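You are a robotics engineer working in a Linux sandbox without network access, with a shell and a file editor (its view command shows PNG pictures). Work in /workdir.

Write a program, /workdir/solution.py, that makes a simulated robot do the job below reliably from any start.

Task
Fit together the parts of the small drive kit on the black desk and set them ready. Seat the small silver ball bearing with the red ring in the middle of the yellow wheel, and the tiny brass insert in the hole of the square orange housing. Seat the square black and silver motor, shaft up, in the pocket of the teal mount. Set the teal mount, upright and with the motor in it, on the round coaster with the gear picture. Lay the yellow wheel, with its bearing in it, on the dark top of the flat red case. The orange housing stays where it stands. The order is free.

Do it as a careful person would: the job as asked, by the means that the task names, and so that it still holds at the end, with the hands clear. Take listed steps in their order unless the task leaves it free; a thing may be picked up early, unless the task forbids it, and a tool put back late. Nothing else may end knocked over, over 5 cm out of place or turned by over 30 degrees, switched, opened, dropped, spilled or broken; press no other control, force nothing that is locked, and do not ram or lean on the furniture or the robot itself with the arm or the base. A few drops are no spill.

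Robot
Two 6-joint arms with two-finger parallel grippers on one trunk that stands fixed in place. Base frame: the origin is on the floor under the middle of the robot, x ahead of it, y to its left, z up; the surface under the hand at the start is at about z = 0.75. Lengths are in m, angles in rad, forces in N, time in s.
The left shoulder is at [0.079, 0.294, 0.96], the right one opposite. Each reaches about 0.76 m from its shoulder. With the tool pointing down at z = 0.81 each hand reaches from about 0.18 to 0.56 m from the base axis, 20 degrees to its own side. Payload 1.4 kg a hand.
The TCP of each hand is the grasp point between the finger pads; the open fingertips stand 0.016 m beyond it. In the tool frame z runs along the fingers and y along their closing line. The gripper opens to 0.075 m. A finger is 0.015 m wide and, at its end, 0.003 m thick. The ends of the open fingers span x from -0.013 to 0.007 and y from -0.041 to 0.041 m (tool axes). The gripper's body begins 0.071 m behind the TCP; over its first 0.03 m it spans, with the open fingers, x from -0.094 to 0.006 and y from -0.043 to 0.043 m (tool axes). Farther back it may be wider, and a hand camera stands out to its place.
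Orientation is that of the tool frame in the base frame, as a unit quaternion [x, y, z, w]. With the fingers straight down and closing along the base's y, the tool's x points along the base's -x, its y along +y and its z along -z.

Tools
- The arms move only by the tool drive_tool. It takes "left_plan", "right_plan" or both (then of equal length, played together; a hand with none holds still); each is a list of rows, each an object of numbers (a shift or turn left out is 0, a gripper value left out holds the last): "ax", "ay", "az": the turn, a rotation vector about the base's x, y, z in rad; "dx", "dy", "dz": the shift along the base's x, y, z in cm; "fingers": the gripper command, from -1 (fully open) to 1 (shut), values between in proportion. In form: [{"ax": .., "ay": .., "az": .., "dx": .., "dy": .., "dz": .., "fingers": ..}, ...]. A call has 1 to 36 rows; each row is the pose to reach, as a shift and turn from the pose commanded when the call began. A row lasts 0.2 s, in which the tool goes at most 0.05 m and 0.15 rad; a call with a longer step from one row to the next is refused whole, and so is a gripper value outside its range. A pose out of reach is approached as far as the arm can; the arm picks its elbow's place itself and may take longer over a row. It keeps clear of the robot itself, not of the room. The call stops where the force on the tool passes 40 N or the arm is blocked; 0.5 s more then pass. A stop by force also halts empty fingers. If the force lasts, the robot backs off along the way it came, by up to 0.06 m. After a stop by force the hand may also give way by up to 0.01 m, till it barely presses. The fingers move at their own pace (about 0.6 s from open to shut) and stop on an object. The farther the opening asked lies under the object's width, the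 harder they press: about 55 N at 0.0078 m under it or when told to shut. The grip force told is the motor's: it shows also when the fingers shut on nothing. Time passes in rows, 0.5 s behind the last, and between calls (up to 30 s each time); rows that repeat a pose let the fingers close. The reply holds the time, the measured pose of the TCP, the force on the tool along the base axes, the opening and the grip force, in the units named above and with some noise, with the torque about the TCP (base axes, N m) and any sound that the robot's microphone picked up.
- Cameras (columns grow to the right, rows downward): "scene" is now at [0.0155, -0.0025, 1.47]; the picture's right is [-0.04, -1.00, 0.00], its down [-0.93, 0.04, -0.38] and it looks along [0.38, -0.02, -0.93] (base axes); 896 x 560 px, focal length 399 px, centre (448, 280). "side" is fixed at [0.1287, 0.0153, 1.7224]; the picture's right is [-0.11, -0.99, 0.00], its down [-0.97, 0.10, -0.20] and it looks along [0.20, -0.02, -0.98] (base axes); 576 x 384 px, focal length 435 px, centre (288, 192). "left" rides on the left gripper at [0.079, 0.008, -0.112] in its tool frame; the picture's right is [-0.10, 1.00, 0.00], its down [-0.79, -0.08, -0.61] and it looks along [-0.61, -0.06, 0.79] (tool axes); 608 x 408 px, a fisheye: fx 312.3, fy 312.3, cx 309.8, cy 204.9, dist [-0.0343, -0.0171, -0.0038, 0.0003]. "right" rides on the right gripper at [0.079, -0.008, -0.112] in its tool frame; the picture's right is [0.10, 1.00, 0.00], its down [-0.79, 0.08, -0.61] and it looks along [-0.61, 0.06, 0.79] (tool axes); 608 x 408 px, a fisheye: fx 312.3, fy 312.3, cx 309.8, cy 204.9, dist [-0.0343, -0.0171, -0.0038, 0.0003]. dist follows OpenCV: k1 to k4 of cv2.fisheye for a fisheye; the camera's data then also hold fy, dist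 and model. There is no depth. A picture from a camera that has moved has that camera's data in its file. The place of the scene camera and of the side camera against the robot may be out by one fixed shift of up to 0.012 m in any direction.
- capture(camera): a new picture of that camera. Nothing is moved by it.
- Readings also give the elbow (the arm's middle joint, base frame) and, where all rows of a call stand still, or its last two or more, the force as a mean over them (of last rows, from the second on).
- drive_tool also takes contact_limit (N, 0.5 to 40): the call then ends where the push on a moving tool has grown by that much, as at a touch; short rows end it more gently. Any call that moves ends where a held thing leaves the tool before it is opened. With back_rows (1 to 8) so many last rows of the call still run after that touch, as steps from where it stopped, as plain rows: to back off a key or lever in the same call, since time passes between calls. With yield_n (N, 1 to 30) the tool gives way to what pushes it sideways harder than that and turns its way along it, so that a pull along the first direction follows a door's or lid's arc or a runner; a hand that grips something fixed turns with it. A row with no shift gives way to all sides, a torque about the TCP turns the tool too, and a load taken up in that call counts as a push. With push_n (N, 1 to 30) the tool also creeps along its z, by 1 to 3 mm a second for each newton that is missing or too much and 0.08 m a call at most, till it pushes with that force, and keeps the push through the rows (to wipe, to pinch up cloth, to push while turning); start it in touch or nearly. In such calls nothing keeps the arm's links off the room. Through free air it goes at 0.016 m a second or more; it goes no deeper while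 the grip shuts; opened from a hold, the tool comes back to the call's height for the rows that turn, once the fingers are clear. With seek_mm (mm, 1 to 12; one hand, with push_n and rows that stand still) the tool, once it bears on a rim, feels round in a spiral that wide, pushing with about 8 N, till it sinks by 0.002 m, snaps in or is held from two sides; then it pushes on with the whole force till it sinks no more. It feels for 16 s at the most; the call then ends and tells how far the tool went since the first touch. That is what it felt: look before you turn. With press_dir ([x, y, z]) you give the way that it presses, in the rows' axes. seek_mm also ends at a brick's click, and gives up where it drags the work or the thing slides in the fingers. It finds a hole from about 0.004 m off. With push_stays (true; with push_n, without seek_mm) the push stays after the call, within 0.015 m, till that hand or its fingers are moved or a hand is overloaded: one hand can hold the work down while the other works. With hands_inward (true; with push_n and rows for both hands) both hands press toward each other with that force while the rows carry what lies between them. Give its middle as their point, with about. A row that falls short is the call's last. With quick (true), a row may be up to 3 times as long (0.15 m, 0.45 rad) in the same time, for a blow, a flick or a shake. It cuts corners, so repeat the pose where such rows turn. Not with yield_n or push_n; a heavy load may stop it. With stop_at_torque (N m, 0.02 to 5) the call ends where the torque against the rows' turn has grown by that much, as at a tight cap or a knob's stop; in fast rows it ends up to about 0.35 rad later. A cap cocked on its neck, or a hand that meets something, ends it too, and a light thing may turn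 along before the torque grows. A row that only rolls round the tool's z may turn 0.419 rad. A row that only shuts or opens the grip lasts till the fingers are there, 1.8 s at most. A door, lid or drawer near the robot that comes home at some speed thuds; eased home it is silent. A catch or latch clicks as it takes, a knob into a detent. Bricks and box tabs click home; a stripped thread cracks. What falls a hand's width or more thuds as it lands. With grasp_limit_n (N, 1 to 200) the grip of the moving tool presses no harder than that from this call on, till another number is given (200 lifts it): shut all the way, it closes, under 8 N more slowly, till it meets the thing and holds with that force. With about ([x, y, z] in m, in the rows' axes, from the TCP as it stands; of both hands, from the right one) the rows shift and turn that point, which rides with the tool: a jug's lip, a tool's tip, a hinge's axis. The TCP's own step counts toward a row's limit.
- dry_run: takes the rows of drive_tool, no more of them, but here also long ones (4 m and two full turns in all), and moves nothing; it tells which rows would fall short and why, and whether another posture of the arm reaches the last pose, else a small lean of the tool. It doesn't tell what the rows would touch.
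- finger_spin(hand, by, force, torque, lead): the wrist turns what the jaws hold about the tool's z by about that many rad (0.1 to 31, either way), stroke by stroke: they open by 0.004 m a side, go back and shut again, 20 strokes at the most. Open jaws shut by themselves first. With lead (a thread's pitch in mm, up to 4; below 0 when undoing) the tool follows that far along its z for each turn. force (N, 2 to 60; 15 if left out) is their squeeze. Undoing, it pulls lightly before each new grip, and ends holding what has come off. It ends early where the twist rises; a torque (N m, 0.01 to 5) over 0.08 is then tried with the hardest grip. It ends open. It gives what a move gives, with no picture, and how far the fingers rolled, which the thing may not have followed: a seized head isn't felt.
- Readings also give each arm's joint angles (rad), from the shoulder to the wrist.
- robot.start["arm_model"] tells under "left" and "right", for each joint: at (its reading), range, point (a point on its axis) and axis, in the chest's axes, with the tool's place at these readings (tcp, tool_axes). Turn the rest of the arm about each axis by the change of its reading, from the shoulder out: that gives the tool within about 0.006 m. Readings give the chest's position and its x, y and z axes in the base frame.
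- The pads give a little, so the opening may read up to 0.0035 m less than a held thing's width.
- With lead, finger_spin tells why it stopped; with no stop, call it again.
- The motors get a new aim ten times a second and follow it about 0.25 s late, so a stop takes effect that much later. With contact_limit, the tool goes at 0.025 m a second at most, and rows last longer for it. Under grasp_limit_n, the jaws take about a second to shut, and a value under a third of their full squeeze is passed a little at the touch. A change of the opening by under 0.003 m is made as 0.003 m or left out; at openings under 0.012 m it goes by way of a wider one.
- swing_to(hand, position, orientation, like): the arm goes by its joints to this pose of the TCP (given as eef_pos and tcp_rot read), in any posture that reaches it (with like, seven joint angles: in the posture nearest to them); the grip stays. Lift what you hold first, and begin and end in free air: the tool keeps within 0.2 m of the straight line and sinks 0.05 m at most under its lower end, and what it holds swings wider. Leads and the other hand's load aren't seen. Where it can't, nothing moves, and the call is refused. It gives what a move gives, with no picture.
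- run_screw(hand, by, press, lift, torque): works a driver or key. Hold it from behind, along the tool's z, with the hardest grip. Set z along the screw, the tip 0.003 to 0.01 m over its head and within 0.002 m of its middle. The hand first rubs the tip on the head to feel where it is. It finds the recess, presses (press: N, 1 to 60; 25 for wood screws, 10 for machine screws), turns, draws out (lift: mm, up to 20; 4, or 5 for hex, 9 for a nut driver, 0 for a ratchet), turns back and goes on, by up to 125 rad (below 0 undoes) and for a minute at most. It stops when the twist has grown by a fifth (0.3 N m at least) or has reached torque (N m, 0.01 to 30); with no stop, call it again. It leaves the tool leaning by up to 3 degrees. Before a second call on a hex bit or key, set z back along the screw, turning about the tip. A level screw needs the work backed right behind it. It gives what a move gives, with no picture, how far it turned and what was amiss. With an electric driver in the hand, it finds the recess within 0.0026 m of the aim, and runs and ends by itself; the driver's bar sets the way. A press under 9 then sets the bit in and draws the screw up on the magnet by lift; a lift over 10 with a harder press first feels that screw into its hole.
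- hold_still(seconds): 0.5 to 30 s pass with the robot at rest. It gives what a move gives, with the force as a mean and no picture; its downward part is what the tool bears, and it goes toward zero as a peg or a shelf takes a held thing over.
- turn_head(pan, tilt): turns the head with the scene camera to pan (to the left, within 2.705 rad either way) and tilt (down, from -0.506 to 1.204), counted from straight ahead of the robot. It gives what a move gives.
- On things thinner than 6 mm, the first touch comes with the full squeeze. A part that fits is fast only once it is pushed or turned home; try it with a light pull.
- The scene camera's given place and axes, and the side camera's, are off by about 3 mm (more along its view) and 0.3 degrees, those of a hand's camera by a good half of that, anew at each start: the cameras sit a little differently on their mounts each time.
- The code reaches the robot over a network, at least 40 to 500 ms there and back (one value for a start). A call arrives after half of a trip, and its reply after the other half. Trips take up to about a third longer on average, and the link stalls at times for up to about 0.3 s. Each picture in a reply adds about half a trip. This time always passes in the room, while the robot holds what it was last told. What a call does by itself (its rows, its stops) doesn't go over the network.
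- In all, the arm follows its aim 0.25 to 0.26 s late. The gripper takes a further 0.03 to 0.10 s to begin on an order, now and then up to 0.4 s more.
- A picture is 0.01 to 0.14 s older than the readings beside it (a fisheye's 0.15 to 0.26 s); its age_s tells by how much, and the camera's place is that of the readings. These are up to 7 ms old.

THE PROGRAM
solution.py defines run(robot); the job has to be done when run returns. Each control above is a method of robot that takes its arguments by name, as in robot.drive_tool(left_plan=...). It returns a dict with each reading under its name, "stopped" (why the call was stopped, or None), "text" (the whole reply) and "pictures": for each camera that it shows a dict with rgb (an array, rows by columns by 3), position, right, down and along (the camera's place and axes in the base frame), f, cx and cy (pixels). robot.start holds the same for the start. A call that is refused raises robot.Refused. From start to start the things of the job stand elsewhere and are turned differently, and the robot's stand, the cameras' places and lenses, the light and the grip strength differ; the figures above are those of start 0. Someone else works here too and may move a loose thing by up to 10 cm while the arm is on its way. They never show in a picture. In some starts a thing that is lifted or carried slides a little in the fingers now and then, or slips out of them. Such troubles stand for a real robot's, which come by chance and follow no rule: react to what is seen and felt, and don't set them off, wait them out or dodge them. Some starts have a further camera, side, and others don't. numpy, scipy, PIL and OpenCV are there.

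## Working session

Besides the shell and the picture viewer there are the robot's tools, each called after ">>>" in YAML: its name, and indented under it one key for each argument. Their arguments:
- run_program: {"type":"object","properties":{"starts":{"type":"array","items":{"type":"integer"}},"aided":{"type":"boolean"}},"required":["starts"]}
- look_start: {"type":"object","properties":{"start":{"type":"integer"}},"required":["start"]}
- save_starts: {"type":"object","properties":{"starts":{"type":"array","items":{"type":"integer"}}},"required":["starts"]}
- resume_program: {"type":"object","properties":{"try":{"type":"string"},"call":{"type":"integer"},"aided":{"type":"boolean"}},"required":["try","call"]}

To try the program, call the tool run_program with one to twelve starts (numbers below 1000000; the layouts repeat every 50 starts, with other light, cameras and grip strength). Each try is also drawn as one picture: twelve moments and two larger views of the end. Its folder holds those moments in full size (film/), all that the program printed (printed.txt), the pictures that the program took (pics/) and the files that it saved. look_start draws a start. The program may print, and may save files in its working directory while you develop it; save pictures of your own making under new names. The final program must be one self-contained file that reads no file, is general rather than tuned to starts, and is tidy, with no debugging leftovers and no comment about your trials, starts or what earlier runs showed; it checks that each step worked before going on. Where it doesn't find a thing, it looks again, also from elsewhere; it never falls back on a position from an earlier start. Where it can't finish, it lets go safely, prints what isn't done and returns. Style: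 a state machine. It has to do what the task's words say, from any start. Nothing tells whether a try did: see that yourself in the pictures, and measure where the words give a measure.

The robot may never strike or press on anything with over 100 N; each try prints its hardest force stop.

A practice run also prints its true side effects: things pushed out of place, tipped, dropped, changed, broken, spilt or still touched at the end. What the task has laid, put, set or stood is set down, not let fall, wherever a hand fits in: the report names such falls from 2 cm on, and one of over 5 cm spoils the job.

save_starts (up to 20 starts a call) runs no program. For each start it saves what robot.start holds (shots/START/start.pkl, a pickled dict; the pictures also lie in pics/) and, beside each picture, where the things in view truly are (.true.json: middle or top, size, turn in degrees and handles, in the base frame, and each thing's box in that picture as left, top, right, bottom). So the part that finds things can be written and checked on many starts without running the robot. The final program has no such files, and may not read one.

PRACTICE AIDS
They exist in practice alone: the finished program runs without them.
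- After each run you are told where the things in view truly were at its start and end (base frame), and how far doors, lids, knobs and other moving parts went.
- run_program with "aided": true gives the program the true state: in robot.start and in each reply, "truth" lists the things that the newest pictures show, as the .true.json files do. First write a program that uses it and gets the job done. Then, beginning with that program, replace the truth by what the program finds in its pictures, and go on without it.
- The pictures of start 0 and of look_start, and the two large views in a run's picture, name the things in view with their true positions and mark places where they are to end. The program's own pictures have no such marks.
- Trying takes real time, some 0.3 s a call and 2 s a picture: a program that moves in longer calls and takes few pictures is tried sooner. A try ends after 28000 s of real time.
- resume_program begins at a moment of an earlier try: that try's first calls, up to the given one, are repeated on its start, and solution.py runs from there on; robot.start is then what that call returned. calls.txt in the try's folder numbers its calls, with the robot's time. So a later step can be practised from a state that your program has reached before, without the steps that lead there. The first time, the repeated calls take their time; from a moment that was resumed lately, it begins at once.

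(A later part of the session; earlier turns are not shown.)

```bash
cd /workdir && cat src/e_*.py src/f_*.py
```

```text
# ------------------------------------------------------------------- what is where (filter)

LOST = "lost"


class World:
    """A Kalman filter over the poses of the things and the errors of the hands and cameras.

    A thing's pose is kept in the frame of its parent: the room (None), a hand or another
    thing; the parent of a thing that has to be searched for is LOST. Jacobians give the twist
    (velocity at the origin, turn) for a change of the state.
    """

    DRIFT = np.array([2.5 * MM] * 3 + [0.005] * 3)
    BACKLASH = np.array([1.2, 0.6, 0.6, 1.0, 1.0, 2.0]) * 1e-3
    FIXED_CAMERA = [7 * MM] * 3 + [0.006] * 3
    HAND = [0.035] * 6 + [5 * MM] * 3 + list(DRIFT)

    def __init__(self, arms):
        self.arms = arms
        spreads = {"scene": self.FIXED_CAMERA, "side": self.FIXED_CAMERA, "left": self.HAND, "right": self.HAND,
                   **{name: [0.0] * 6 for name in SHAPES}}
        ends = np.cumsum([len(spread) for spread in spreads.values()])
        self.slots = {name: np.arange(end - len(spreads[name]), end) for name, end in zip(spreads, ends)}
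        self.state = np.zeros(ends[-1])
        self.covariance = np.diag(np.concatenate(list(spreads.values())) ** 2)
        self.local, self.parent = {}, dict.fromkeys(SHAPES, LOST)
        self.last_look = {side: arm.home for side, arm in arms.items()}

    # Poses.

    @staticmethod
    def lever(axes, place):
        return np.block([[axes, skew(place) @ axes], [np.zeros((3, 3)), axes]])

    def hand(self, side, q):
        """The true tool poses for joint readings."""
        error = self.state[self.slots[side]]
        pose = self.arms[side].forward(q + error[:6])[0]
        return frame(turn(error[12:]) @ pose[..., :3, :3], pose[..., :3, 3] + pose[..., :3, :3] @ error[6:9] + error[9:12])

    def joints(self, side, poses, start=None):
        """The joint readings for true tool poses, and by how much they miss them."""
        error = self.state[self.slots[side]]
        axes = turn(-error[12:]) @ poses[..., :3, :3]
        return self.arms[side].inverse(frame(axes, poses[..., :3, 3] - axes @ error[6:9] - error[9:12]), error[:6], start)

    def locate(self, name):
        """The pose of a thing or hand in the base frame, and its Jacobian."""
        jacobian = np.zeros((6, len(self.state)))
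        if name is None:
            return np.eye(4), jacobian
        slot = self.slots[name]
        if name in SIDES:
            q = self.arms[name].q
            pose, rates = self.hand(name, q), self.arms[name].forward(q + self.state[slot[:6]])[1]
            jacobian[:, slot] = self.lever(np.eye(3), pose[:3, 3]) @ np.c_[rates, np.pad(pose[:3, :3], ((0, 3), (0, 0))), np.eye(6)]
            return pose, jacobian
        base, jacobian = self.locate(self.parent[name])
        pose = base @ self.corrected(self.local[name], slot)
        jacobian[:, slot] = self.lever(base[:3, :3], pose[:3, 3])
        return pose, jacobian

    def corrected(self, pose, slot):
        return frame(turn(self.state[slot[3:]]) @ pose[:3, :3], pose[:3, 3] + self.state[slot[:3]])

    def pose(self, name):
        return self.locate(name)[0]

    def relative(self, name, to):
        return np.linalg.inv(self.pose(to)) @ self.pose(name)

    def aim_camera(self, view):
        """Gives the view its true pose and what the robot hides in it; returns the Jacobian."""
        if view.camera in SIDES:
            pose, jacobian = self.locate(view.camera)
            view.pose = pose @ self.arms[view.camera].mount
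            view.blocks = self.fingers(view.camera) + [(PALM_SOLID, pose)]
            return jacobian
        slot, jacobian = self.slots[view.camera], np.zeros((6, len(self.state)))
        view.pose = self.corrected(view.told, slot)
        view.blocks = view.blocks or [block for side in SIDES for block in self.limbs(side) + self.fingers(side)]
        jacobian[:, slot] = self.lever(np.eye(3), view.eye)
        return jacobian

    def fingers(self, side):
        arm, pose = self.arms[side], self.pose(side)
        return [(solid, shifted(pose, pose[:3, :3] @ (arm.finger_shift + [0, sign * arm.opening / 2, 0])))
                for solid, sign in zip(FINGER_SOLIDS, (1, -1))]

    def limbs(self, side):
        pivots = self.arms[side].forward(self.arms[side].q)[2]
        links = [Solid((pivots[ends, None] + 0.04 * CUBE).reshape(-1, 3)) for ends in ([1, 2], [2, 3], [3, 4, 5])]
        return [(link, np.eye(4)) for link in links] + [(HAND_SOLID, self.pose(side))]

    def family(self, name):
        """The thing or hand with all that rides on it."""
        return [name] + [member for child, parent in self.parent.items() if parent == name for member in self.family(child)]

    def known(self):
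        return [name for root in (None, *SIDES) for name in self.family(root)[1:]]

    def solids(self, but=()):
        poses = {name: self.pose(name) for name in self.known() if name not in but}
        return [(solid, pose) for name, pose in poses.items() for solid in SHAPES[name].solids]

    # Changes.

    def put(self, name, local, spread, parent=None):
        """Starts a thing afresh at a pose in its parent's frame."""
        slot = self.slots[name]
        self.local[name], self.parent[name] = local, parent
        self.state[slot] = self.covariance[slot] = self.covariance[:, slot] = 0
        self.loosen(name, spread)

    def loosen(self, name, spread):
        slot = self.slots[name]
        self.covariance[slot, slot] += np.square(spread)

    def attach(self, name, parent):
        """Lets a thing ride on another parent from now on."""
        (pose, jacobian), (base, base_jacobian) = self.locate(name), self.locate(parent)
        slot, change = self.slots[name], np.eye(len(self.state))
        change[slot] = np.linalg.solve(self.lever(base[:3, :3], pose[:3, 3]), jacobian - base_jacobian)
        self.covariance = change @ self.covariance @ change.T
        self.local[name], self.parent[name], self.state[slot] = np.linalg.inv(base) @ pose, parent, 0

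    def slide_along_sight(self, name, side, rise):
        """Corrects a held thing's height by touch, so that it stays where the hand's camera sees it."""
        local, up = self.relative(name, side), self.pose(side)[2, :3]
        sight = mapped(local, SHAPES[name].top * UP)[0] - self.arms[side].mount[:3, 3]
        self.local[name] = shifted(self.local[name], sight * rise / (sight @ up))

    def drift(self, side):
        """A hand's error wanders as it moves from one picture to the next."""
        pose, rates, _ = self.arms[side].forward(self.arms[side].q)
        way = np.linalg.norm((pose - self.last_look[side])[:3, 3]) + 0.1 * np.linalg.norm(turn_between(self.last_look[side], pose))
        slot, kept = self.slots[side][9:], math.exp(-way / 0.8)
        self.state[slot] *= kept
        self.covariance[slot] *= kept
        self.covariance[:, slot] *= kept
        self.covariance[np.ix_(slot, slot)] += np.diag(self.DRIFT ** 2 * (1 - kept ** 2)) + rates * self.BACKLASH ** 2 @ rates.T
        self.last_look[side] = pose

    def posterior(self, prior, information, pull):
        """The state and covariance after measurements that were linearised at the present state."""
        covariance = np.linalg.solve(np.eye(len(prior)) + self.covariance @ information, self.covariance)
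        return prior + covariance @ (pull + information @ (self.state - prior)), (covariance + covariance.T) / 2

    # Matching models to a picture.

    def setting(self, name, pose):
        """What may hide a thing at this pose, and the conditions that its edges go by."""
        host, family = HOSTS.get(name), self.family(name)
        at_host = host in self.known() and np.hypot(*(pose - self.pose(host))[:2, 3]) < 14 * MM
        return (self.solids([name] + [host] * int(at_host) + family * (self.parent[name] == LOST)),
                ["at" if at_host else "apart"] + ["empty"] * (len(family) == 1))

    def outline(self, view, name):
        pose = self.pose(name)
        return view.outline(SHAPES[name], pose, *self.setting(name, pose))

    def match(self, view, name, pose, reach, yaws):
        """Slides and turns a thing's outline; gives the score, the shift in pixels and the turn."""
        shape, best = SHAPES[name], (0.0, np.zeros(2), 0.0)
        size = shape.radius * view.scale(pose[:3, 3])
        blur, setting = 0.9 if reach < 6 or size < 30 else 1.8, self.setting(name, pose)
        for yaw in yaws:
            outline = view.outline(shape, pose @ upright(np.zeros(3), yaw), *setting)
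            if len(outline.index) >= 10 and outline.share > 0.3:
                score, shift = view.slide(shape, outline, reach, blur)
                best = max(best, (score, shift, yaw), key=lambda found: found[0])
        return best

    def match_all(self, view, covariance):
        """Each thing's best match near where it is expected, as weighted measurements."""
        camera, found = self.aim_camera(view), {}
        for name in self.known():
            pose, jacobian = self.locate(name)
            middle = pose[:3, 3] + pose[:3, 2] * SHAPES[name].top
            rows = np.vstack([view.jacobian(middle[None])[0] @ np.c_[np.eye(3), -skew(middle)],
                              np.r_[0, 0, 0, pose[:3, 2]]]) @ (jacobian - camera)
            spread = np.sqrt(np.diag(rows @ covariance @ rows.T))
            count = min(3, int(2.5 * spread[2] / 0.07)) if SHAPES[name].period else 0
            score, shift, yaw = self.match(view, name, pose, 3.5 * spread[:2].max() + 3, 0.07 * np.arange(-count, count + 1))
            if score > 0.45:
                weight = np.array([1 / 1.2, 1 / 1.2, 1 / 0.04 if count else 0])
                found[name] = (rows * weight[:, None], np.r_[shift, yaw] * weight)
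        return found

    def agreeing(self, found, prior):
        """Drops matches until the rest agree with each other and with the filter."""
        def misfit(names):
            if not names:
                return 0.0
            rows, offsets = (np.concatenate(column) for column in zip(*(found[name] for name in names)))
            offsets = offsets + rows @ (self.state - prior)
            return offsets @ np.linalg.solve(rows @ self.covariance @ rows.T + np.eye(len(rows)), offsets)

        names = list(found)
        while names:
            fewer = min(([name for name in names if name != out] for out in names), key=misfit)
            if misfit(names) - misfit(fewer) < 18:
                break
            names = fewer
        return names

    def measure(self, view, name, camera, reach):
        """What a thing's edges tell the filter, and the share of them that lie where expected."""
        shape, outline = SHAPES[name], self.outline(view, name)
        if len(outline.index) < 8:
            return 0.0, 0.0, 0.0
        offset, strength = view.edges(shape, outline, reach)
        slope = np.einsum("ni,nij->nj", outline.normals, view.jacobian(outline.points))
        groups = shape.group[outline.index, None] == np.arange(len(shape.edges))
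        swell = groups * np.hypot(0.15, 0.1 * MM * np.linalg.norm(slope, axis=1, keepdims=True))
        rows = np.c_[slope, np.cross(outline.points, slope), swell, 0.15 * outline.normals, offset]
        weight = strength ** 2 / (strength ** 2 + 25) / 0.5 ** 2 / (1 + (offset / (0.35 * reach)) ** 2)
        sums = rows.T * weight @ rows
        bias = sums[6:-1]
        sums = sums - bias.T @ np.linalg.solve(bias[:, 6:-1] + np.eye(len(bias)), bias)
        jacobian = self.locate(name)[1] - camera
        return (jacobian.T @ sums[:6, :6] @ jacobian, jacobian.T @ sums[:6, -1],
                np.mean((strength > 0) & (np.abs(offset) < 1)))

    def observe(self, view):
        """Updates the filter from a picture. Tells for each thing in plain view if it was there."""
        if view.camera in SIDES:
            arm = self.arms[view.camera]
            arm.q = arm.inverse(view.told @ np.linalg.inv(arm.mount), start=arm.q)[0]
            self.drift(arm.side)
        prior, covariance = self.state.copy(), self.covariance
        for _ in range(2):
            found = self.match_all(view, covariance)
            seen = self.agreeing(found, prior)
            rows = [found[name] for name in seen]
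            self.state, covariance = self.posterior(prior, sum((a.T @ a for a, _ in rows), 0 * covariance),
                                                    sum((a.T @ b for a, b in rows), 0 * prior))
        for reach in (3.5, 2.5, 2, 2):
            camera = self.aim_camera(view)
            fits = {name: self.measure(view, name, camera, reach) for name in seen}
            if reach == 2:
                seen = [name for name in seen if fits[name][2] > 0.4]
            self.state, covariance = self.posterior(prior, sum((fits[name][0] for name in seen), 0 * covariance),
                                                    sum((fits[name][1] for name in seen), 0 * prior))
        self.covariance = covariance
        self.aim_camera(view)
        return {name: name in seen for name in self.known() if name in seen or self.outline(view, name).share > 0.6}

    def search(self, view, name, centre, reach, wrong=()):
        """The best score and pose for a thing that stands on the level of centre, within reach."""
        shape, best = SHAPES[name], (0.0, None)
        yaws = np.arange(0, shape.period, 0.2) if shape.period else [0.0]
        blobs = [(place, merit) for place, merit in view.blobs(shape, centre, reach, self.solids(self.family(name)))
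                 if all(np.linalg.norm(place - other) > 15 * MM for other in wrong)]
        for place, merit in blobs[:8]:
            pose = upright(place)
            for slack, trials in ((0.5 * shape.radius, yaws), (0, (-0.07, 0, 0.07) if shape.period else yaws)):
                score, shift, yaw = self.match(view, name, pose, 3 + slack * view.scale(place), trials)
                rates = view.jacobian(pose[None, :3, 3] + UP * shape.top)[0, :, :2]
                pose = shifted(pose, np.r_[np.linalg.solve(rates, shift), 0]) @ upright(np.zeros(3), yaw)
            best = max(best, (score * merit * view.tint(shape, pose), pose), key=lambda found: found[0])
        return best


# ------------------------------------------------------------------------------ planning

Plan = namedtuple("Plan", "cost side tilt heading")


def approach_opening(part):
    return min(OPEN, GRIPS[part].width + 20 * MM)


def release_opening(part):
    return GRIPS[part].width + 12 * MM


def keyed(step):
    """Whether the part goes into its host at quarter turns only."""
    return step.seat < step.mouth and SHAPES[step.part].period > 0


class Planner:
    """Chooses hands, tilts, headings and ways that are in reach and clear of everything.

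    A hold is the pose of the tool in the frame of the part that it grips.
    """

    TILTS = np.radians([0, 8, 15, 20, 25, 30, 34, 38, -10, -20])
    HEADINGS = np.radians(np.arange(-180, 180, 15))
    QUARTERS = np.arange(4) * math.pi / 2
    PLATE_FRONT, PLATE_TOP = 0.16, 0.93
    HEADROOM = DESK + 0.08

    def __init__(self, world):
        self.world = world
        self.back = math.inf

    def grasp(self, side, foot, heading, tilt, tips):
        """Tool poses that grip an upright part with the lowest fingertip corner tips over its foot."""
        axes, corner = tool_axes(heading, tilt), np.clip(tilt / 0.3, -1, 1) * (TIP_HALF - 1.5 * MM)
        tip = foot + UP * (tips + (TIP_HALF - abs(corner)) * abs(math.sin(tilt)))
        return frame(axes, tip - axes @ (TIP + self.world.arms[side].finger_shift + [corner, 0, 0]))

    def target(self, step):
        return shifted(self.world.pose(step.host), step.spot)

    def release_height(self, side, step, hold):
        """The height of the part's foot in its host when it is seated or the fingertips are down."""
        tips = mapped(hold, TIP + self.world.arms[side].finger_shift)[0, 2] - TIP_HALF * abs(hold[2, 0])
        return max(step.seat, step.mouth - tips)

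    def clearance(self, side, q, poses, opening, but, load=None):
        """The least gap between the hand with its load and the things, the desk and the robot."""
        arm = self.world.arms[side]
        points = mapped(poses, both_fingers(FINGER_SKIN, opening) + arm.finger_shift)
        if load is not None:
            points = np.concatenate([points, load], 1)
        balls = np.concatenate([mapped(poses, HAND_BALLS[:, :3]), arm.forward(q)[2][:, 3:5]], 1)
        radii = np.r_[HAND_BALLS[:, 3], 0.05, 0.04]
        x, z = balls[..., 0], balls[..., 2]
        room = np.minimum.reduce([z - DESK, np.maximum(x - self.PLATE_FRONT, z - self.PLATE_TOP),
                                  np.maximum(self.back - x, self.HEADROOM - z)])
        gap = (room - radii).min(1)
        points, radii = np.concatenate([points, balls], 1), np.r_[np.zeros(points.shape[1]), radii]
        for solid, pose in self.world.solids(but):
            gap = np.minimum(gap, (solid.distance(pose, points) - radii).min(1))
        return gap

    def costs(self, side, poses, opening, but, load=None):
        """How awkward each pose is; inf where it is out of reach or in collision."""
        arm = self.world.arms[side]
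        q, miss = self.world.joints(side, poses)
        margin = np.minimum(q - arm.low, arm.high - q).min(1)
        gap = self.clearance(side, q, poses, opening, but, load)
        cost = (10 * np.maximum(0, 0.15 - margin) + 100 * np.maximum(0, 12 * MM - gap)
                + 0.05 * q[:, 5] ** 2 + 0.3 * np.maximum(0, 1 - q[:, 2]) ** 2)
        return np.where((miss < 0.5 * MM) & (margin > 0.02) & (gap > 1.5 * MM), cost, np.inf)

    def placing(self, side, step, hold):
        """The cost and the part's yaw of the best way to put it in place with this hold."""
        target, but, costs = self.target(step), self.world.family(step.part) + [step.host], []
        yaws = yaw_of(target) + self.QUARTERS if keyed(step) else self.HEADINGS
        for height in (self.release_height(side, step, hold), step.mouth + 15 * MM):
            poses = upright(target[:3, 3] + UP * height, yaws)
            costs.append(self.costs(side, poses @ hold, release_opening(step.part), but, mapped(poses, SHAPES[step.part].base)))
        costs = np.maximum(*costs)
        return costs.min(), yaws[costs.argmin()]

    def plan(self, step):
        """The least awkward way to pick the part for a step, or None."""
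        part, square = self.world.pose(step.part), SHAPES[step.part].period > 0
        headings = yaw_of(part) + self.QUARTERS if square else self.HEADINGS
        best = Plan(math.inf, None, None, None)
        for tilt in self.TILTS:
            for side in SIDES:
                if abs(tilt) >= best.cost:
                    continue
                poses = self.grasp(side, part[:3, 3], headings, tilt, GRIPS[step.part].tips)
                costs = abs(tilt) + np.maximum(*(self.costs(side, shifted(poses, rise * UP), approach_opening(step.part), ())
                                                 for rise in (0, 35 * MM)))
                for k in np.argsort(costs)[:1 + square]:
                    if costs[k] < best.cost:
                        cost = costs[k] + self.placing(side, step, np.linalg.inv(part) @ poses[k])[0]
                        if cost < best.cost:
                            best = Plan(cost, side, tilt, headings[k])
        return best if best.side else None

    def side_view(self, side):
        """The easiest pose from which the hand's camera sees the same spot from another side."""
        hand = self.world.pose(side)
        poses = shifted(hand, np.array([way * hand[:3, 1] - [back, 0, 0] for way in (0.08, -0.08) for back in (0, 0.03)]))
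        costs = self.costs(side, poses, OPEN, ()) + poses[:, 0, 3]
        return poses[costs.argmin()] if costs.min() < math.inf else hand

    def to_desk(self, part, near):
        """A step that takes the part to the nearest roomy spot on the desk."""
        spots = np.array([(x, y, DESK) for x in np.arange(0.3, 0.5, 0.01) for y in np.arange(-0.2, 0.2, 0.01)])
        room = np.min([solid.distance(pose, spots + 4 * MM * UP) for solid, pose in self.world.solids(self.world.family(part))], 0)
        merit = 4 * np.minimum(room, SHAPES[part].radius + 35 * MM) - np.linalg.norm(spots - near, axis=1)
        return Step(part, None, 0.0, 0.0, 3 * MM, tuple(spots[merit.argmax()]))

    def route(self, side, part, goal):
        """A low, clear way for the held part to the tool pose goal, as a list of corners, or None."""
        arm, start = self.world.arms[side], self.world.pose(side)
        load, but = mapped(self.world.relative(part, side), SHAPES[part].base), self.world.family(part)
        across = np.cross(UP, (goal - start)[:3, 3])
        across /= np.linalg.norm(across) + 1e-9
        swing = wrapped(yaw_of(goal) - yaw_of(start))
        if abs(swing) > 1.5 and swing * (self.world.joints(side, goal)[0][5] - arm.q[5]) < 0:
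            swing -= math.copysign(2 * math.pi, swing)
        for rise in np.array([0, 8, 16, 30, 45, 65]) * MM:
            end = shifted(goal, rise * UP)
            begin = shifted(start, (end - start)[2, 3] * UP)
            for aside in (0, 0.05, -0.05, 0.1, -0.1):
                middle = frame(turn(swing / 2 * UP) @ begin[:3, :3], (begin + end)[:3, 3] / 2 + aside * across)
                poses = np.vstack([between(begin, middle, 14), between(middle, end, 14)])
                q, miss = self.world.joints(side, poses)
                gap = self.clearance(side, q, poses, arm.opening, but, mapped(poses, load))
                if miss.max() < 3 * MM and gap.min() > 9 * MM:
                    return [begin, middle, end]
        return None
```

```bash
cd /workdir && cat src/g_*.py
```

```text
# ------------------------------------------------------------------------------- the job

class Job:
    """The state machine. Each state is a method that returns the next state."""

    PARK = {"left": (0.25, 0.42, 0.98), "right": (0.25, -0.42, 0.98)}
    WORK_CENTRE, WORK_REACH = np.array([0.45, 0.0, DESK]), 0.36
    MIDDLE = np.array([0.38, 0.0, DESK])
    HEAD_TILT = 1.05
    HOVER = 85 * MM
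    FOUND = (4 * MM, 4 * MM, 0, 0, 0, 0.08)
    TRIES, LOWERINGS, STOPS = 8, 12, 12

    def __init__(self, robot):
        self.robot = robot
        self.arms = {side: Arm(robot, side) for side in SIDES}
        self.world = World(self.arms)
        self.planner = Planner(self.world)
        self.cameras = list(robot.start["pictures"])
        self.checked, self.parked, self.shifted = set(), set(), set()
        self.wrong = {name: [] for name in SHAPES}
        self.tries = dict.fromkeys(GRIPS, 0)
        self.step = self.plan = self.arm = self.view = self.yaw = None
        self.lowerings = self.stops = 0
        self.bias = np.zeros(3)

    def run(self):
        state = self.begin
        while state:
            try:
                state = state()
            except (Stopped, self.robot.Refused):
                self.stops += 1
                state = self.recover if self.stops < 2 * self.STOPS else self.report

    # Knowing.

    def undone(self):
        return [step for step in STEPS if step.part not in self.checked or self.world.parent[step.part] != step.host]

    def missing(self):
        return [name for name in SHAPES if self.world.parent[name] == LOST]

    def held(self):
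        return self.step is not None and self.world.parent[self.step.part] in SIDES

    def gripping(self):
        return -4.5 * MM < self.arm.opening - GRIPS[self.step.part].width < 2 * MM

    def hand(self):
        return self.world.pose(self.arm.side)

    def hold(self):
        return self.world.relative(self.arm.side, self.step.part)

    def in_target(self):
        """The part's foot against the middle of the place that it goes to."""
        return (self.world.pose(self.step.part) - self.planner.target(self.step))[:3, 3]

    # Seeing.

    def look(self, camera=None, picture=None):
        """Takes in a picture; tells for each thing in plain view whether it is where it was."""
        camera = camera or self.arm.side
        self.view = View(camera, picture or self.robot.capture(camera=camera)["pictures"][camera])
        if camera in SIDES and len(self.world.family(camera)) == 1:
            self.arms[camera].find_fingers(self.view)
        for name in self.world.family(None)[1:]:
            if self.world.parent[name] is None:
                self.world.loosen(name, (0.1 * MM, 0.1 * MM, 0, 0, 0, 0.002))
        return self.world.observe(self.view)

    def find(self, name, levels):
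        """Searches the last picture for a thing, on levels given by their centre and reach."""
        score, pose = max((self.world.search(self.view, name, *level, self.wrong[name]) for level in levels), key=lambda found: found[0])
        if score > 0.45:
            self.world.put(name, pose, self.FOUND)
        return score > 0.45

    def find_near(self, name):
        """Searches the last picture round the place where a thing was."""
        found = self.find(name, [(np.r_[self.world.pose(name)[:2, 3], DESK], 0.13)])
        return found and self.world.observe(self.view).get(name)

    def scan(self, camera):
        """Takes a picture and searches it for whatever is missing or no longer in its place."""
        sight = self.look(camera)
        moved = [name for name, there in sight.items() if not there and self.world.parent[name] not in (*SIDES, HOSTS.get(name, LOST))]
        found = [self.find(name, [(self.WORK_CENTRE, self.WORK_REACH)]) for name in SHAPES if name in moved + self.missing()]
        if any(found):
            self.world.observe(self.view)

    def viewpoints(self):
        """Brings one camera after another to bear on the desk."""
        if "side" in self.cameras:
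            yield "side"
        for pan, tilt in ((0.4, 1.1), (-0.4, 1.1), (0.0, self.HEAD_TILT)):
            self.robot.turn_head(pan=pan, tilt=tilt)
            yield "scene"
        for side, sign in zip(SIDES, (1, -1)):
            for x, y, tilt in ((0.3, 0.2, 0), (0.43, 0.2, 0.35), (0.43, 0.04, 0.35), (0.3, 0.04, 0)):
                self.travel(self.arms[side], frame(tool_axes(0, tilt), (x, sign * y, DESK + 0.13)), OPEN)
                yield side
            self.park()

    # Moving.

    def travel(self, arm, goal, opening=None):
        """A free move above all the things, straight in the joints."""
        target = self.world.joints(arm.side, goal)[0]
        count = 3 + math.ceil(np.abs(target - arm.q).max() / 0.09)
        share = (1 - np.cos(np.arange(1, count + 1) / count * math.pi)) / 2
        self.parked.discard(arm.side)
        arm.follow(arm.q + share[:, None] * (target - arm.q), opening)

    def glide(self, *corners, pace=15 * MM):
        """A move along straight lines that starts and ends gently."""
        corners = [self.hand(), *corners]
        lengths = [np.linalg.norm((b - a)[:3, 3]) + 0.15 * np.linalg.norm(turn_between(a, b)) for a, b in zip(corners, corners[1:])]
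        poses = np.vstack([between(a, b, 1 + int(length / (0.5 * MM))) for a, b, length in zip(corners, corners[1:], lengths)])
        count = 2 + math.ceil(sum(lengths) / pace)
        share = (1 - np.cos(np.arange(1, count + 1) / count * math.pi)) / 2
        self.arm.follow(self.world.joints(self.arm.side, poses[np.rint(share * (len(poses) - 1)).astype(int)], self.arm.q)[0])

    def error(self, goal):
        """The way from the fingertips, or the held part's foot, to their place at a goal."""
        point = np.linalg.inv(self.hold())[:3, 3] if self.held() else TIP
        return mapped(goal, point)[0] - mapped(self.hand(), point)[0]

    def steer(self, goal, play, slack):
        """Comes to a goal to within play sideways and slack in height; soft joints may need some tries."""
        goal = self.world.hand(self.arm.side, self.world.joints(self.arm.side, goal, self.arm.q)[0])
        bias = np.zeros(3)
        for attempt in range(6):
            error = self.error(goal)
            beside = np.hypot(*error[:2]) > play or np.linalg.norm(turn_between(self.hand(), goal)) > 0.04
            if not beside and abs(error[2]) < slack:
                return
            if not beside and -6 * MM < error[2] < 0:
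                self.arm.nudge(error[2] * UP)
            else:
                self.glide(shifted(goal, bias))
                bias += 0.4 * np.clip(self.error(goal), -4 * MM, 4 * MM)

    def touch_down(self, height):
        """Lowers the held part till its foot is that high in the host, or till it bears lightly."""
        stalled = 0.0
        for _ in range(12):
            before = self.in_target()[2]
            if before < height or stalled > 4 * MM:
                return
            sink = np.clip(before - height, 2.5 * MM, 6 * MM)
            self.arm.nudge(-sink * UP)
            gone = before - self.in_target()[2]
            stalled = stalled + sink - gone if gone < 0.4 * sink else 0.0

    def rise(self, height):
        """Goes straight up until the fingertips are that high over the desk."""
        hand = self.hand()
        lack = DESK + height - mapped(hand, TIP)[0, 2]
        if lack > 2 * MM:
            self.glide(shifted(hand, lack * UP))

    def park(self):
        for side in SIDES:
            if side not in self.parked:
                self.arm = self.arms[side]
                self.rise(self.HOVER)
                self.travel(self.arm, frame(tool_axes(0, 0), self.PARK[side]), OPEN)
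                self.parked.add(side)

    def over_part(self, height):
        """The tool pose that grips the part, raised by height."""
        part, heading = self.world.pose(self.step.part), self.plan.heading
        if SHAPES[self.step.part].period:
            heading += wrapped(yaw_of(part) - heading, math.pi / 2)
        return self.planner.grasp(self.arm.side, part[:3, 3] + height * UP, heading, self.plan.tilt, GRIPS[self.step.part].tips)

    def over_host(self, height):
        """The tool pose that holds the part upright with its foot that high in the host."""
        target, yaw = self.planner.target(self.step), self.yaw
        if keyed(self.step):
            yaw += wrapped(yaw_of(target) - yaw, math.pi / 2)
        return upright(target[:3, 3] + height * UP, yaw) @ self.hold()

    # States.

    def begin(self):
        """Finds the things, and learns from the first pictures where the hands truly are."""
        self.robot.turn_head(pan=0.0, tilt=self.HEAD_TILT)
        self.park()
        self.scan("scene")
        for side, arm in self.arms.items():
            posture = arm.q
            self.look(side, self.robot.start["pictures"][side])
            arm.q = posture
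        return self.look_around if self.missing() else self.choose

    def survey(self):
        """With the hands out of the way, finds whatever is new or has been moved."""
        self.park()
        self.scan("scene")
        return self.look_around if self.missing() else self.choose

    def look_around(self):
        """Searches from other viewpoints; at last it doubts the places that it has ruled out."""
        for camera in self.viewpoints():
            self.scan(camera)
            if not self.missing():
                break
        self.park()
        self.robot.turn_head(pan=0.0, tilt=self.HEAD_TILT)
        doubted = [name for name in self.missing() if self.wrong[name]]
        for name in doubted:
            self.wrong[name].clear()
        return self.survey if doubted else self.choose

    def choose(self):
        """Takes the first step whose turn has come; a thing that no hand can serve is shifted first."""
        known, undone = self.world.known(), self.undone()
        if not known or self.stops > self.STOPS:
            return self.report
        if self.planner.back == math.inf:
            self.planner.back = max(self.world.pose(name)[0, 3] for name in known) + 0.045
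        due = [step for step in undone if step.part in known and step.host in known and self.tries[step.part] < self.TRIES
               and all(other.host != step.part for other in undone)]
        detours = (self.planner.to_desk(name, self.MIDDLE) for step in due for name in step[:2]
                   if name in GRIPS and name not in self.shifted)
        for step in itertools.chain(due, detours):
            self.step, self.plan = step, self.planner.plan(step)
            if self.plan:
                self.tries[step.part] += 1
                if step.host is None:
                    self.shifted.add(step.part)
                return self.approach
        return self.report

    def approach(self):
        """Comes down on the part, picture by picture."""
        if self.plan.side != self.arm.side:
            self.park()
        self.arm, part = self.arms[self.plan.side], self.step.part
        self.travel(self.arm, self.over_part(self.HOVER - GRIPS[part].tips), OPEN)
        if not self.look().get(part):
            return self.miss
        self.arm.grip(approach_opening(part))
        top = SHAPES[part].top - GRIPS[part].tips
        for height, play in ((top + 30 * MM, 4 * MM), (top + 7 * MM, 2 * MM)):
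            self.steer(self.over_part(height), play, 3 * MM)
            if not self.look().get(part):
                return self.miss
        for _ in range(3):
            self.steer(self.over_part(0), 1.5 * MM, 0.9 * MM)
            self.look()
            if np.linalg.norm(self.error(self.over_part(0)) * [1, 1, 1.5]) < 2.4 * MM:
                break
        return self.grasp

    def miss(self):
        """The part is not where it was seen: searches round that place from above."""
        part = self.step.part
        place = self.world.pose(part)[:3, 3]
        self.rise(self.HOVER)
        self.arm.grip(OPEN)
        if self.look().get(part) or self.find_near(part):
            self.scan("scene")
            return self.choose
        self.wrong[part].append(place)
        self.world.parent[part] = LOST
        return self.survey

    def grasp(self):
        """Shuts the fingers, which centre the part, and notes how it sits in them."""
        part, arm = self.step.part, self.arm
        arm.grip(0)
        if not self.gripping():
            arm.grip(approach_opening(part))
            return self.miss
        self.world.attach(part, arm.side)
        self.world.local[part][1, 3] = arm.finger_shift[1]
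        self.world.loosen(part, (0.5 * MM, 1 * MM, 0.2 * MM, 0.02, 0.01, 0.03))
        self.checked.discard(part)
        self.lowerings, self.bias = 0, np.zeros(3)
        self.look()
        arm.load = sum(GRIPS[name].weight for name in self.world.family(part))
        self.glide(shifted(self.hand(), 14 * MM * UP), pace=6 * MM)
        return self.carry

    def carry(self):
        """Takes the part on a low way to just over its place."""
        step = self.step
        self.look()
        self.scan("scene")
        cost, self.yaw = self.planner.placing(self.arm.side, step, self.hold())
        route = cost < math.inf and self.planner.route(self.arm.side, step.part, self.over_host(step.mouth + 14 * MM))
        if not route:
            return self.put_down
        self.steer(route[0], 6 * MM, 4 * MM)
        self.glide(*route[1:])
        return self.align

    def align(self):
        """Comes down to just over the mouth, picture by picture."""
        step = self.step
        for gap in (5, 4, 4, 4):
            if not self.look().get(step.host, step.host is None):
                return self.miss_host
            offset = self.in_target()
            aside = np.hypot(*offset[:2])
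            if aside < 1 * MM + step.play and offset[2] < step.mouth + 7 * MM:
                break
            self.glide(shifted(self.over_host(step.mouth + gap * MM + min(aside, 8 * MM) / 2), self.bias))
        return self.lower

    def miss_host(self):
        """The host is not where it was seen: searches for it with the part in hand."""
        host, place = self.step.host, self.world.pose(self.step.host)[:3, 3]
        self.lowerings += 1
        if not self.find_near(host):
            self.scan("scene")
        if self.lowerings < self.LOWERINGS and np.linalg.norm(self.world.pose(host)[:3, 3] - place) > 1 * MM:
            return self.carry
        return self.put_down

    def lower(self):
        """Lets the part into the mouth; if it lands on the rim, learns from that and lifts it again."""
        step, side = self.step, self.arm.side
        if step.seat == step.mouth:
            return self.release
        inside = step.mouth - 1.8 * MM
        self.glide(*(shifted(self.over_host(step.mouth + gap * MM), self.bias) for gap in (1.5, -1.5)), pace=3 * MM)
        self.touch_down(inside - 0.7 * MM)
        self.world.loosen(step.host, (0.5 * MM, 0.5 * MM, 0, 0, 0, 0.01))
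        self.look()
        if self.in_target()[2] < inside:
            return self.release
        self.bias -= 0.3 * np.clip(self.in_target(), -2 * MM, 2 * MM) * (1 - UP)
        self.world.slide_along_sight(step.part, side, step.mouth - self.in_target()[2])
        self.lowerings += 1
        self.glide(shifted(self.hand(), 10 * MM * UP))
        return self.align if self.lowerings < self.LOWERINGS else self.put_down

    def put_down(self):
        """Turns to a spot on the desk, when the part can't be put in place as it is held."""
        part = self.step.part
        if self.step.host is None:
            self.step = self.step._replace(spot=(*self.world.pose(part)[:2, 3], DESK))
            self.yaw = yaw_of(self.world.pose(part))
            return self.align
        self.step = self.planner.to_desk(part, self.world.pose(part)[:3, 3])
        return self.carry

    def release(self):
        """Sets the part right down, lets go and draws the fingers up."""
        step, arm = self.step, self.arm
        self.touch_down(step.seat - 4 * MM)
        arm.grip(release_opening(step.part))
        arm.load = 0.0
        self.world.attach(step.part, step.host)
        self.glide(shifted(self.hand(), 20 * MM * UP), pace=8 * MM)
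        return self.check

    def check(self):
        """Sees from two sides whether the part is home."""
        step, arm, world = self.step, self.arm, self.world
        local = world.relative(step.part, step.host)
        world.put(step.part, upright((*local[:2, 3], step.spot[2] + step.seat), yaw_of(local)),
                  (1.5 * MM, 1.5 * MM, 3 * MM, 0.04, 0.04, 0.05), step.host)
        if step.host in GRIPS:
            world.loosen(step.host, (1.5 * MM, 1.5 * MM, 0, 0, 0, 0.04))
        seen = self.look().get(step.part)
        self.rise(self.HOVER)
        self.travel(arm, self.planner.side_view(arm.side), OPEN)
        seen, offset = self.look().get(step.part) or seen, self.in_target()
        if not seen:
            return self.stray
        if offset[2] < step.seat + 1.8 * MM and np.hypot(*offset[:2]) < 3 * step.play + 1 * MM:
            self.checked.add(step.part)
        return self.survey

    def stray(self):
        """The part has left the fingers out of its place: searches the desk and the tops near by."""
        part = self.step.part
        place = self.world.pose(part)[:3, 3]
        self.world.parent[part], self.arm.load = LOST, 0.0
        self.rise(max(self.HOVER - 20 * MM, place[2] - DESK + SHAPES[part].top + 15 * MM))
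        self.arm.grip(OPEN)
        self.look()
        tops = [(self.world.pose(name)[:3, 3] + SHAPES[name].top * UP, SHAPES[name].radius) for name in self.world.known()
                if SHAPES[name].radius > SHAPES[part].radius]
        if self.find(part, [(np.r_[place[:2], DESK], 0.1)] + [top for top in tops if np.linalg.norm(top[0] - place) < 0.12]):
            self.world.loosen(part, (0, 0, 2 * MM, 0, 0, 0))
            self.world.observe(self.view)
        return self.survey

    def recover(self):
        """After a move that ended early: sees if the part is still held and draws back."""
        if self.held():
            self.arm.grip(0)
            if not self.gripping():
                return self.stray
        self.glide(shifted(self.hand(), 20 * MM * UP))
        if not self.held():
            return self.survey
        return self.put_down if self.stops > self.STOPS else self.carry

    def report(self):
        undone = self.undone()
        for step in undone:
            print(f"Not done: the {step.part} is not {'in' if step.seat < step.mouth else 'on'} the {step.host}.")
        if not undone:
            print("The kit is fitted together and set ready.")
        return None


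def run(robot):
    Job(robot).run()
```

```bash
cd /workdir && cat build.py devtail.py instr.py ed.py summ.py tv.sh replay.py show.py
```

```text
import glob,sys
s='\n\n\n'.join(open(f).read().strip() for f in sorted(glob.glob('src/[a-z]_*.py')))+'\n'
open('prog.py','w').write(s)
if 'final' not in sys.argv: s+='\n\n#DEVTAIL\n'+open('instr.py').read()+open('devtail.py').read()
open('solution.py' if len(sys.argv)>1 else '/dev/null','w').write(s)
import pickle as _pk, traceback as _tb
class _Rec:
    def __init__(s, robot):
        s._r = robot; s.start = s.last = robot.start; s.Refused = robot.Refused; s.truth = {}; s.k = 0; s._log = [('start', {}, s._strip(robot.start))]
    def _strip(s, o):
        o = dict(o)
        for t in o.get('truth', []): s.truth[t['name']] = t
        if o.get('pictures'): o['pictures'] = {c: dict(p, rgb=cv2.imencode('.png', p['rgb'])[1]) for c, p in o['pictures'].items()}
        return o
    def __getattr__(s, n):
        def f(**kw):
            s.k += 1
            try: o = getattr(s._r, n)(**kw)
            except s._r.Refused as e:
                s._log.append((n, kw, {'refused': str(e)})); raise
            if n != 'capture': s.last = o
            s._log.append((n, kw, s._strip(o))); return o
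        return f
def run(robot):
    r = _Rec(robot); out = open('trace.txt', 'w')
    try:
        J = Job(r); _instrument(globals(), J, r, lambda l, t: print(t, file=out, flush=True)); J.run()
    except Exception: _tb.print_exc()
    finally: _pk.dump(r._log, open('log.pkl', 'wb'))
_TN={'wheel':'idler wheel','housing':'sensor housing','mount':'motor mount','coaster':'coaster','case':'memory card case','bearing':'ball bearing','insert':'threaded insert','motor':'stepper motor'}
def _instrument(G,J,F,say,onlook=None):
    """G: module globals; F has k, last, truth"""
    import numpy as np, types, time
    M=types.SimpleNamespace(**G); W=J.world
    fm=lambda v:'['+' '.join(f'{x:.1f}' for x in np.ravel(v))+']'
    names=list(M.Job.__dict__); states=names[names.index('begin'):names.index('report')+1]
    for n in states:
        def wrap(n,f):
            def g():
                x=f' {J.plan.side} tilt {np.degrees(J.plan.tilt):.0f} head {np.degrees(J.plan.heading):.0f} cost {J.plan.cost:.2f} -> {J.step.host}' if n=='approach' else ''
                say(0,f'[{F.k} t={F.last["clock"]:.0f} cpu={time.process_time():.0f}] {n} {J.step.part if J.step else ""}{x}')
                return f()
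            g.__name__=n
            return g
        setattr(J,n,wrap(n,getattr(J,n)))
    observe=W.observe
    def ob(view,*x,**k):
        s=observe(view,*x,**k); t=f'   {F.k} {view.camera[:5]} '+' '.join((n[:3] if ok else '!'+n[:3].upper()) for n,ok in s.items())
        kn=W.known()
        if J.step and view.camera in M.SIDES and J.step.part in kn and J.step.host in kn:
            p,h=J.step.part,J.step.host; sd=view.camera; H=W.pose(sd); tip=M.mapped(H,M.TIP+J.arms[sd].finger_shift)[0]
            Rh=M.turn(M.yaw_of(H)*M.UP)
            if W.parent[p]==sd or W.parent[p]==h:
                L=W.relative(p,sd); P=W.pose(p); t+=f' | p-h {fm((P[:3,3]-W.pose(h)[:3,3])@Rh*1000)} lean {fm(np.degrees(P[:3,2]@Rh)[:2])}'
                if M.SHAPES[p].period: t+=f' yaw {np.degrees(M.wrapped(M.yaw_of(P)-M.yaw_of(W.pose(h)),np.pi/2)):.1f}'
                if W.parent[p]==sd: t+=f' in {fm((L[:3,3]-J.arms[sd].finger_shift)*1000)} w {J.arms[sd].opening*1000:.1f}'
                else: t+=f' tip-p {fm((tip-P[:3,3])@Rh*1000)}'
                if _TN[p] in F.truth and _TN[h] in F.truth:
                    T=F.truth[_TN[p]]; t+=f' TRUE {fm((np.array(T["centre"])-[*F.truth[_TN[h]]["centre"][:2],.75+T["size"][2]/2])@Rh*1000)}'
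            else: t+=f' | tip-p {fm((tip-W.pose(p)[:3,3])@Rh*1000)} fs {fm(J.arms[sd].finger_shift*1000)}'
        say(1,t)
        if onlook: onlook(M,J,F,s,view)
        return s
    W.observe=ob
    search=W.search
    def se(view,name,*x,**k):
        r=search(view,name,*x,**k)
        if r[1] is not None:
            T=F.truth.get(_TN[name]); say(1,f'     search {name} {r[0]:.2f} {fm(r[1][:3,3]*1000)}'+(f' true {fm(np.array(T["centre"])*1000)}' if T else ''))
        return r
    W.search=se
    for arm in J.arms.values():
        def wrap(arm,name,f):
            def g(*x,**k):
                tip=lambda q:M.mapped(arm.forward(np.array(q))[0],M.TIP)[0]*1000
                p0=tip(arm.q)
                try: f(*x,**k)
                except M.Stopped as e: say(0,f'      {F.k} {name} STOPPED {e}'); raise
                t=f'n{len(x[0])} err {fm(tip(arm.q)-tip(x[0][-1]))}' if name=='follow' else fm(np.array(x[0])*(1 if name=='press' else 1000))
                say(2,f'      {F.k} {name} {t} went {fm(tip(arm.q)-p0)} F{fm(F.last.get(arm.side+"_mean force",F.last[arm.side+"_wrist_force"]))} w {arm.opening*1000:.1f}')
            return g
        for name in ('follow','nudge','grip'):
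            setattr(arm,name,wrap(arm,name,getattr(arm,name)))
def sub(p,a,b):
    s=open(p).read(); assert s.count(a)==1,(p,a,s.count(a)); open(p,'w').write(s.replace(a,b))
def cut(p,a,b,new=''):
    s=open(p).read(); assert s.count(a)==1,(p,a,s.count(a)); i=s.index(a); j=s.index(b,i); open(p,'w').write(s[:i]+new+s[j:])
A,B,C,D,E,F,G=['/workdir/src/'+n+'.py' for n in 'a_geometry b_things c_view d_arm e_world f_plan g_job'.split()]
"""summ.py RUNPREFIX: one line of states per try"""
import sys,glob,re,pickle,numpy as np
from instr import _TN
for d in sorted(glob.glob('runs/'+sys.argv[1]+'_start*'),key=lambda d:int(d.split('start')[1])):
    T=open(d+'/trace.txt').read(); out=[]
    for m in re.finditer(r'^\[(\d+) t=(\d+) cpu=\d+\] (\w+) ?(\w*)(.*)$',T,re.M):
        k,t,s,p,x=m.groups()
        if s=='approach': x=x.split(); out.append(f'\n   {k}:{p}>{x[-1]} {x[0][0]}{x[2]}/{x[4]} c{x[6]}')
        elif s=='lower': out.append('L')
        elif s not in ('choose','survey','align','grasp','release','check','begin','carry','report'): out.append(f'{s.upper()}@{k}')
    print(d,f't={t} calls={k}',open(d+'/printed.txt').read().strip()[-300:].replace('The kit is fitted together and set ready.','OK'),' '.join(out).replace('L L','LL').replace('L L','LL'))
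#!/bin/bash
# tv.sh RUN from to : trace lines between calls
awk -v a=$2 -v b=$3 '{k=$1; gsub(/\[/,"",k); if (k ~ /^[0-9]+$/) c=k+0; if (c>=a && c<=b) print}' runs/$1/trace.txt | sed 's/ cpu=[0-9]*//; s/  */ /g' | cut -c1-${4:-190}
"""replay.py RUNDIR [verbosity] [from call] [to call]: replays a logged run through the run's own solution.py (or --new: prog.py)"""
import sys,pickle,cv2,numpy as np,types,time
from instr import _instrument,_TN as TN
np.set_printoptions(precision=1,suppress=True,linewidth=220)
class End(BaseException): pass
class Fake:
    class Refused(Exception): pass
    def __init__(s,d):
        s.log=pickle.load(open(d+'/log.pkl','rb')); s.k=0; s.truth={}; s.start=s.un(s.log[0][2]); s.last=s.start; s.stop=10**9; s.hook=None
    def un(s,o):
        o=dict(o)
        if o.get('pictures'): o['pictures']={c:dict(p,rgb=cv2.imdecode(p['rgb'],1)) for c,p in o['pictures'].items()}
        for t in o.get('truth',[]): s.truth[t['name']]=t
        return o
    def __getattr__(s,n):
        def f(**kw):
            s.k+=1
            if s.k>=len(s.log) or s.k>s.stop: raise End()
            m,_,o=s.log[s.k]
            if m!=n: print('DIVERGED',s.k,m,n); raise End()
            if 'refused' in o: print('REFUSED',o['refused']); raise s.Refused(o['refused'])
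            if n!='capture': s.last=o
            return s.un(o)
        return f
def module(d,new=False):
    src=open('prog.py' if new else d+'/solution.py').read().split('#DEVTAIL')[0]
    M=types.ModuleType('M'); sys.modules['M']=M; exec(compile(src,'prog.py' if new else d+'/solution.py','exec'),M.__dict__); return M
def overlay(M,W,v,z=2):
    im=cv2.resize(v.rgb[...,::-1].astype(np.uint8),None,fx=z,fy=z,interpolation=cv2.INTER_CUBIC)
    for n in W.known():
        o=W.outline(v,n)
        if len(o.index)<2: continue
        off,st=v.edges(M.SHAPES[n],o,2)
        for u,a,b in zip(o.pixels,off,st): cv2.circle(im,tuple(np.rint(((u+.5)*z-.5)*8).astype(int)),9,(0,255,0) if b>0 and abs(a)<.8 else (255,0,255),-1,cv2.LINE_AA,3)
    return im
def replay(d,verb=1,a=0,b=10**9,new=False,onlook=None):
    M=module(d,new); F=Fake(d); F.stop=b; J=M.Job(F)
    def say(l,*x):
        if verb>=l and F.k>=a: print(*x)
    _instrument(M.__dict__,J,F,say,onlook)
    try: J.run()
    except End: pass
    return M,J,F
if __name__=='__main__':
    A=[x for x in sys.argv[1:] if x!='--new']
    replay(A[0],*map(int,A[1:]),new='--new' in sys.argv)
"""show.py RUNDIR calls,.. [radius] [--new] [--raw]: crops round the fingertips with the fitted model"""
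import sys; from replay import *; from z import *
A=[x for x in sys.argv[1:] if not x.startswith('--')]
ks=[int(x) for x in A[1].split(',')]; r=int(A[2]) if len(A)>2 else 70; ims={}
def on(M,J,F,s,v):
    if F.k in ks:
        z=1 if r==0 else 3
        im=overlay(M,J.world,v,z) if '--raw' not in sys.argv else cv2.resize(v.rgb[...,::-1].astype(np.uint8),None,fx=z,fy=z,interpolation=cv2.INTER_CUBIC)
        if r:
            c=v.project(M.mapped(J.world.pose(v.camera),M.TIP)[0] if v.camera in M.SIDES else J.world.pose(J.step.part)[:3,3])*z; im=cv2.copyMakeBorder(im,600,600,600,600,0); x,y=int(c[0])+600,int(c[1])+600
            im=cv2.resize(im[y-r*z:y+r*z,x-r*z:x+r*z],(450,450),interpolation=cv2.INTER_AREA)
        else: im=cv2.resize(im,(608,408))
        cv2.putText(im,str(F.k),(4,18),0,.6,(255,255,255),1); ims[F.k]=im
replay(A[0],-1,0,max(ks),'--new' in sys.argv,on)
grid(list(ims.values()),min(len(ims),4 if r else 3),'v/a.png')
```

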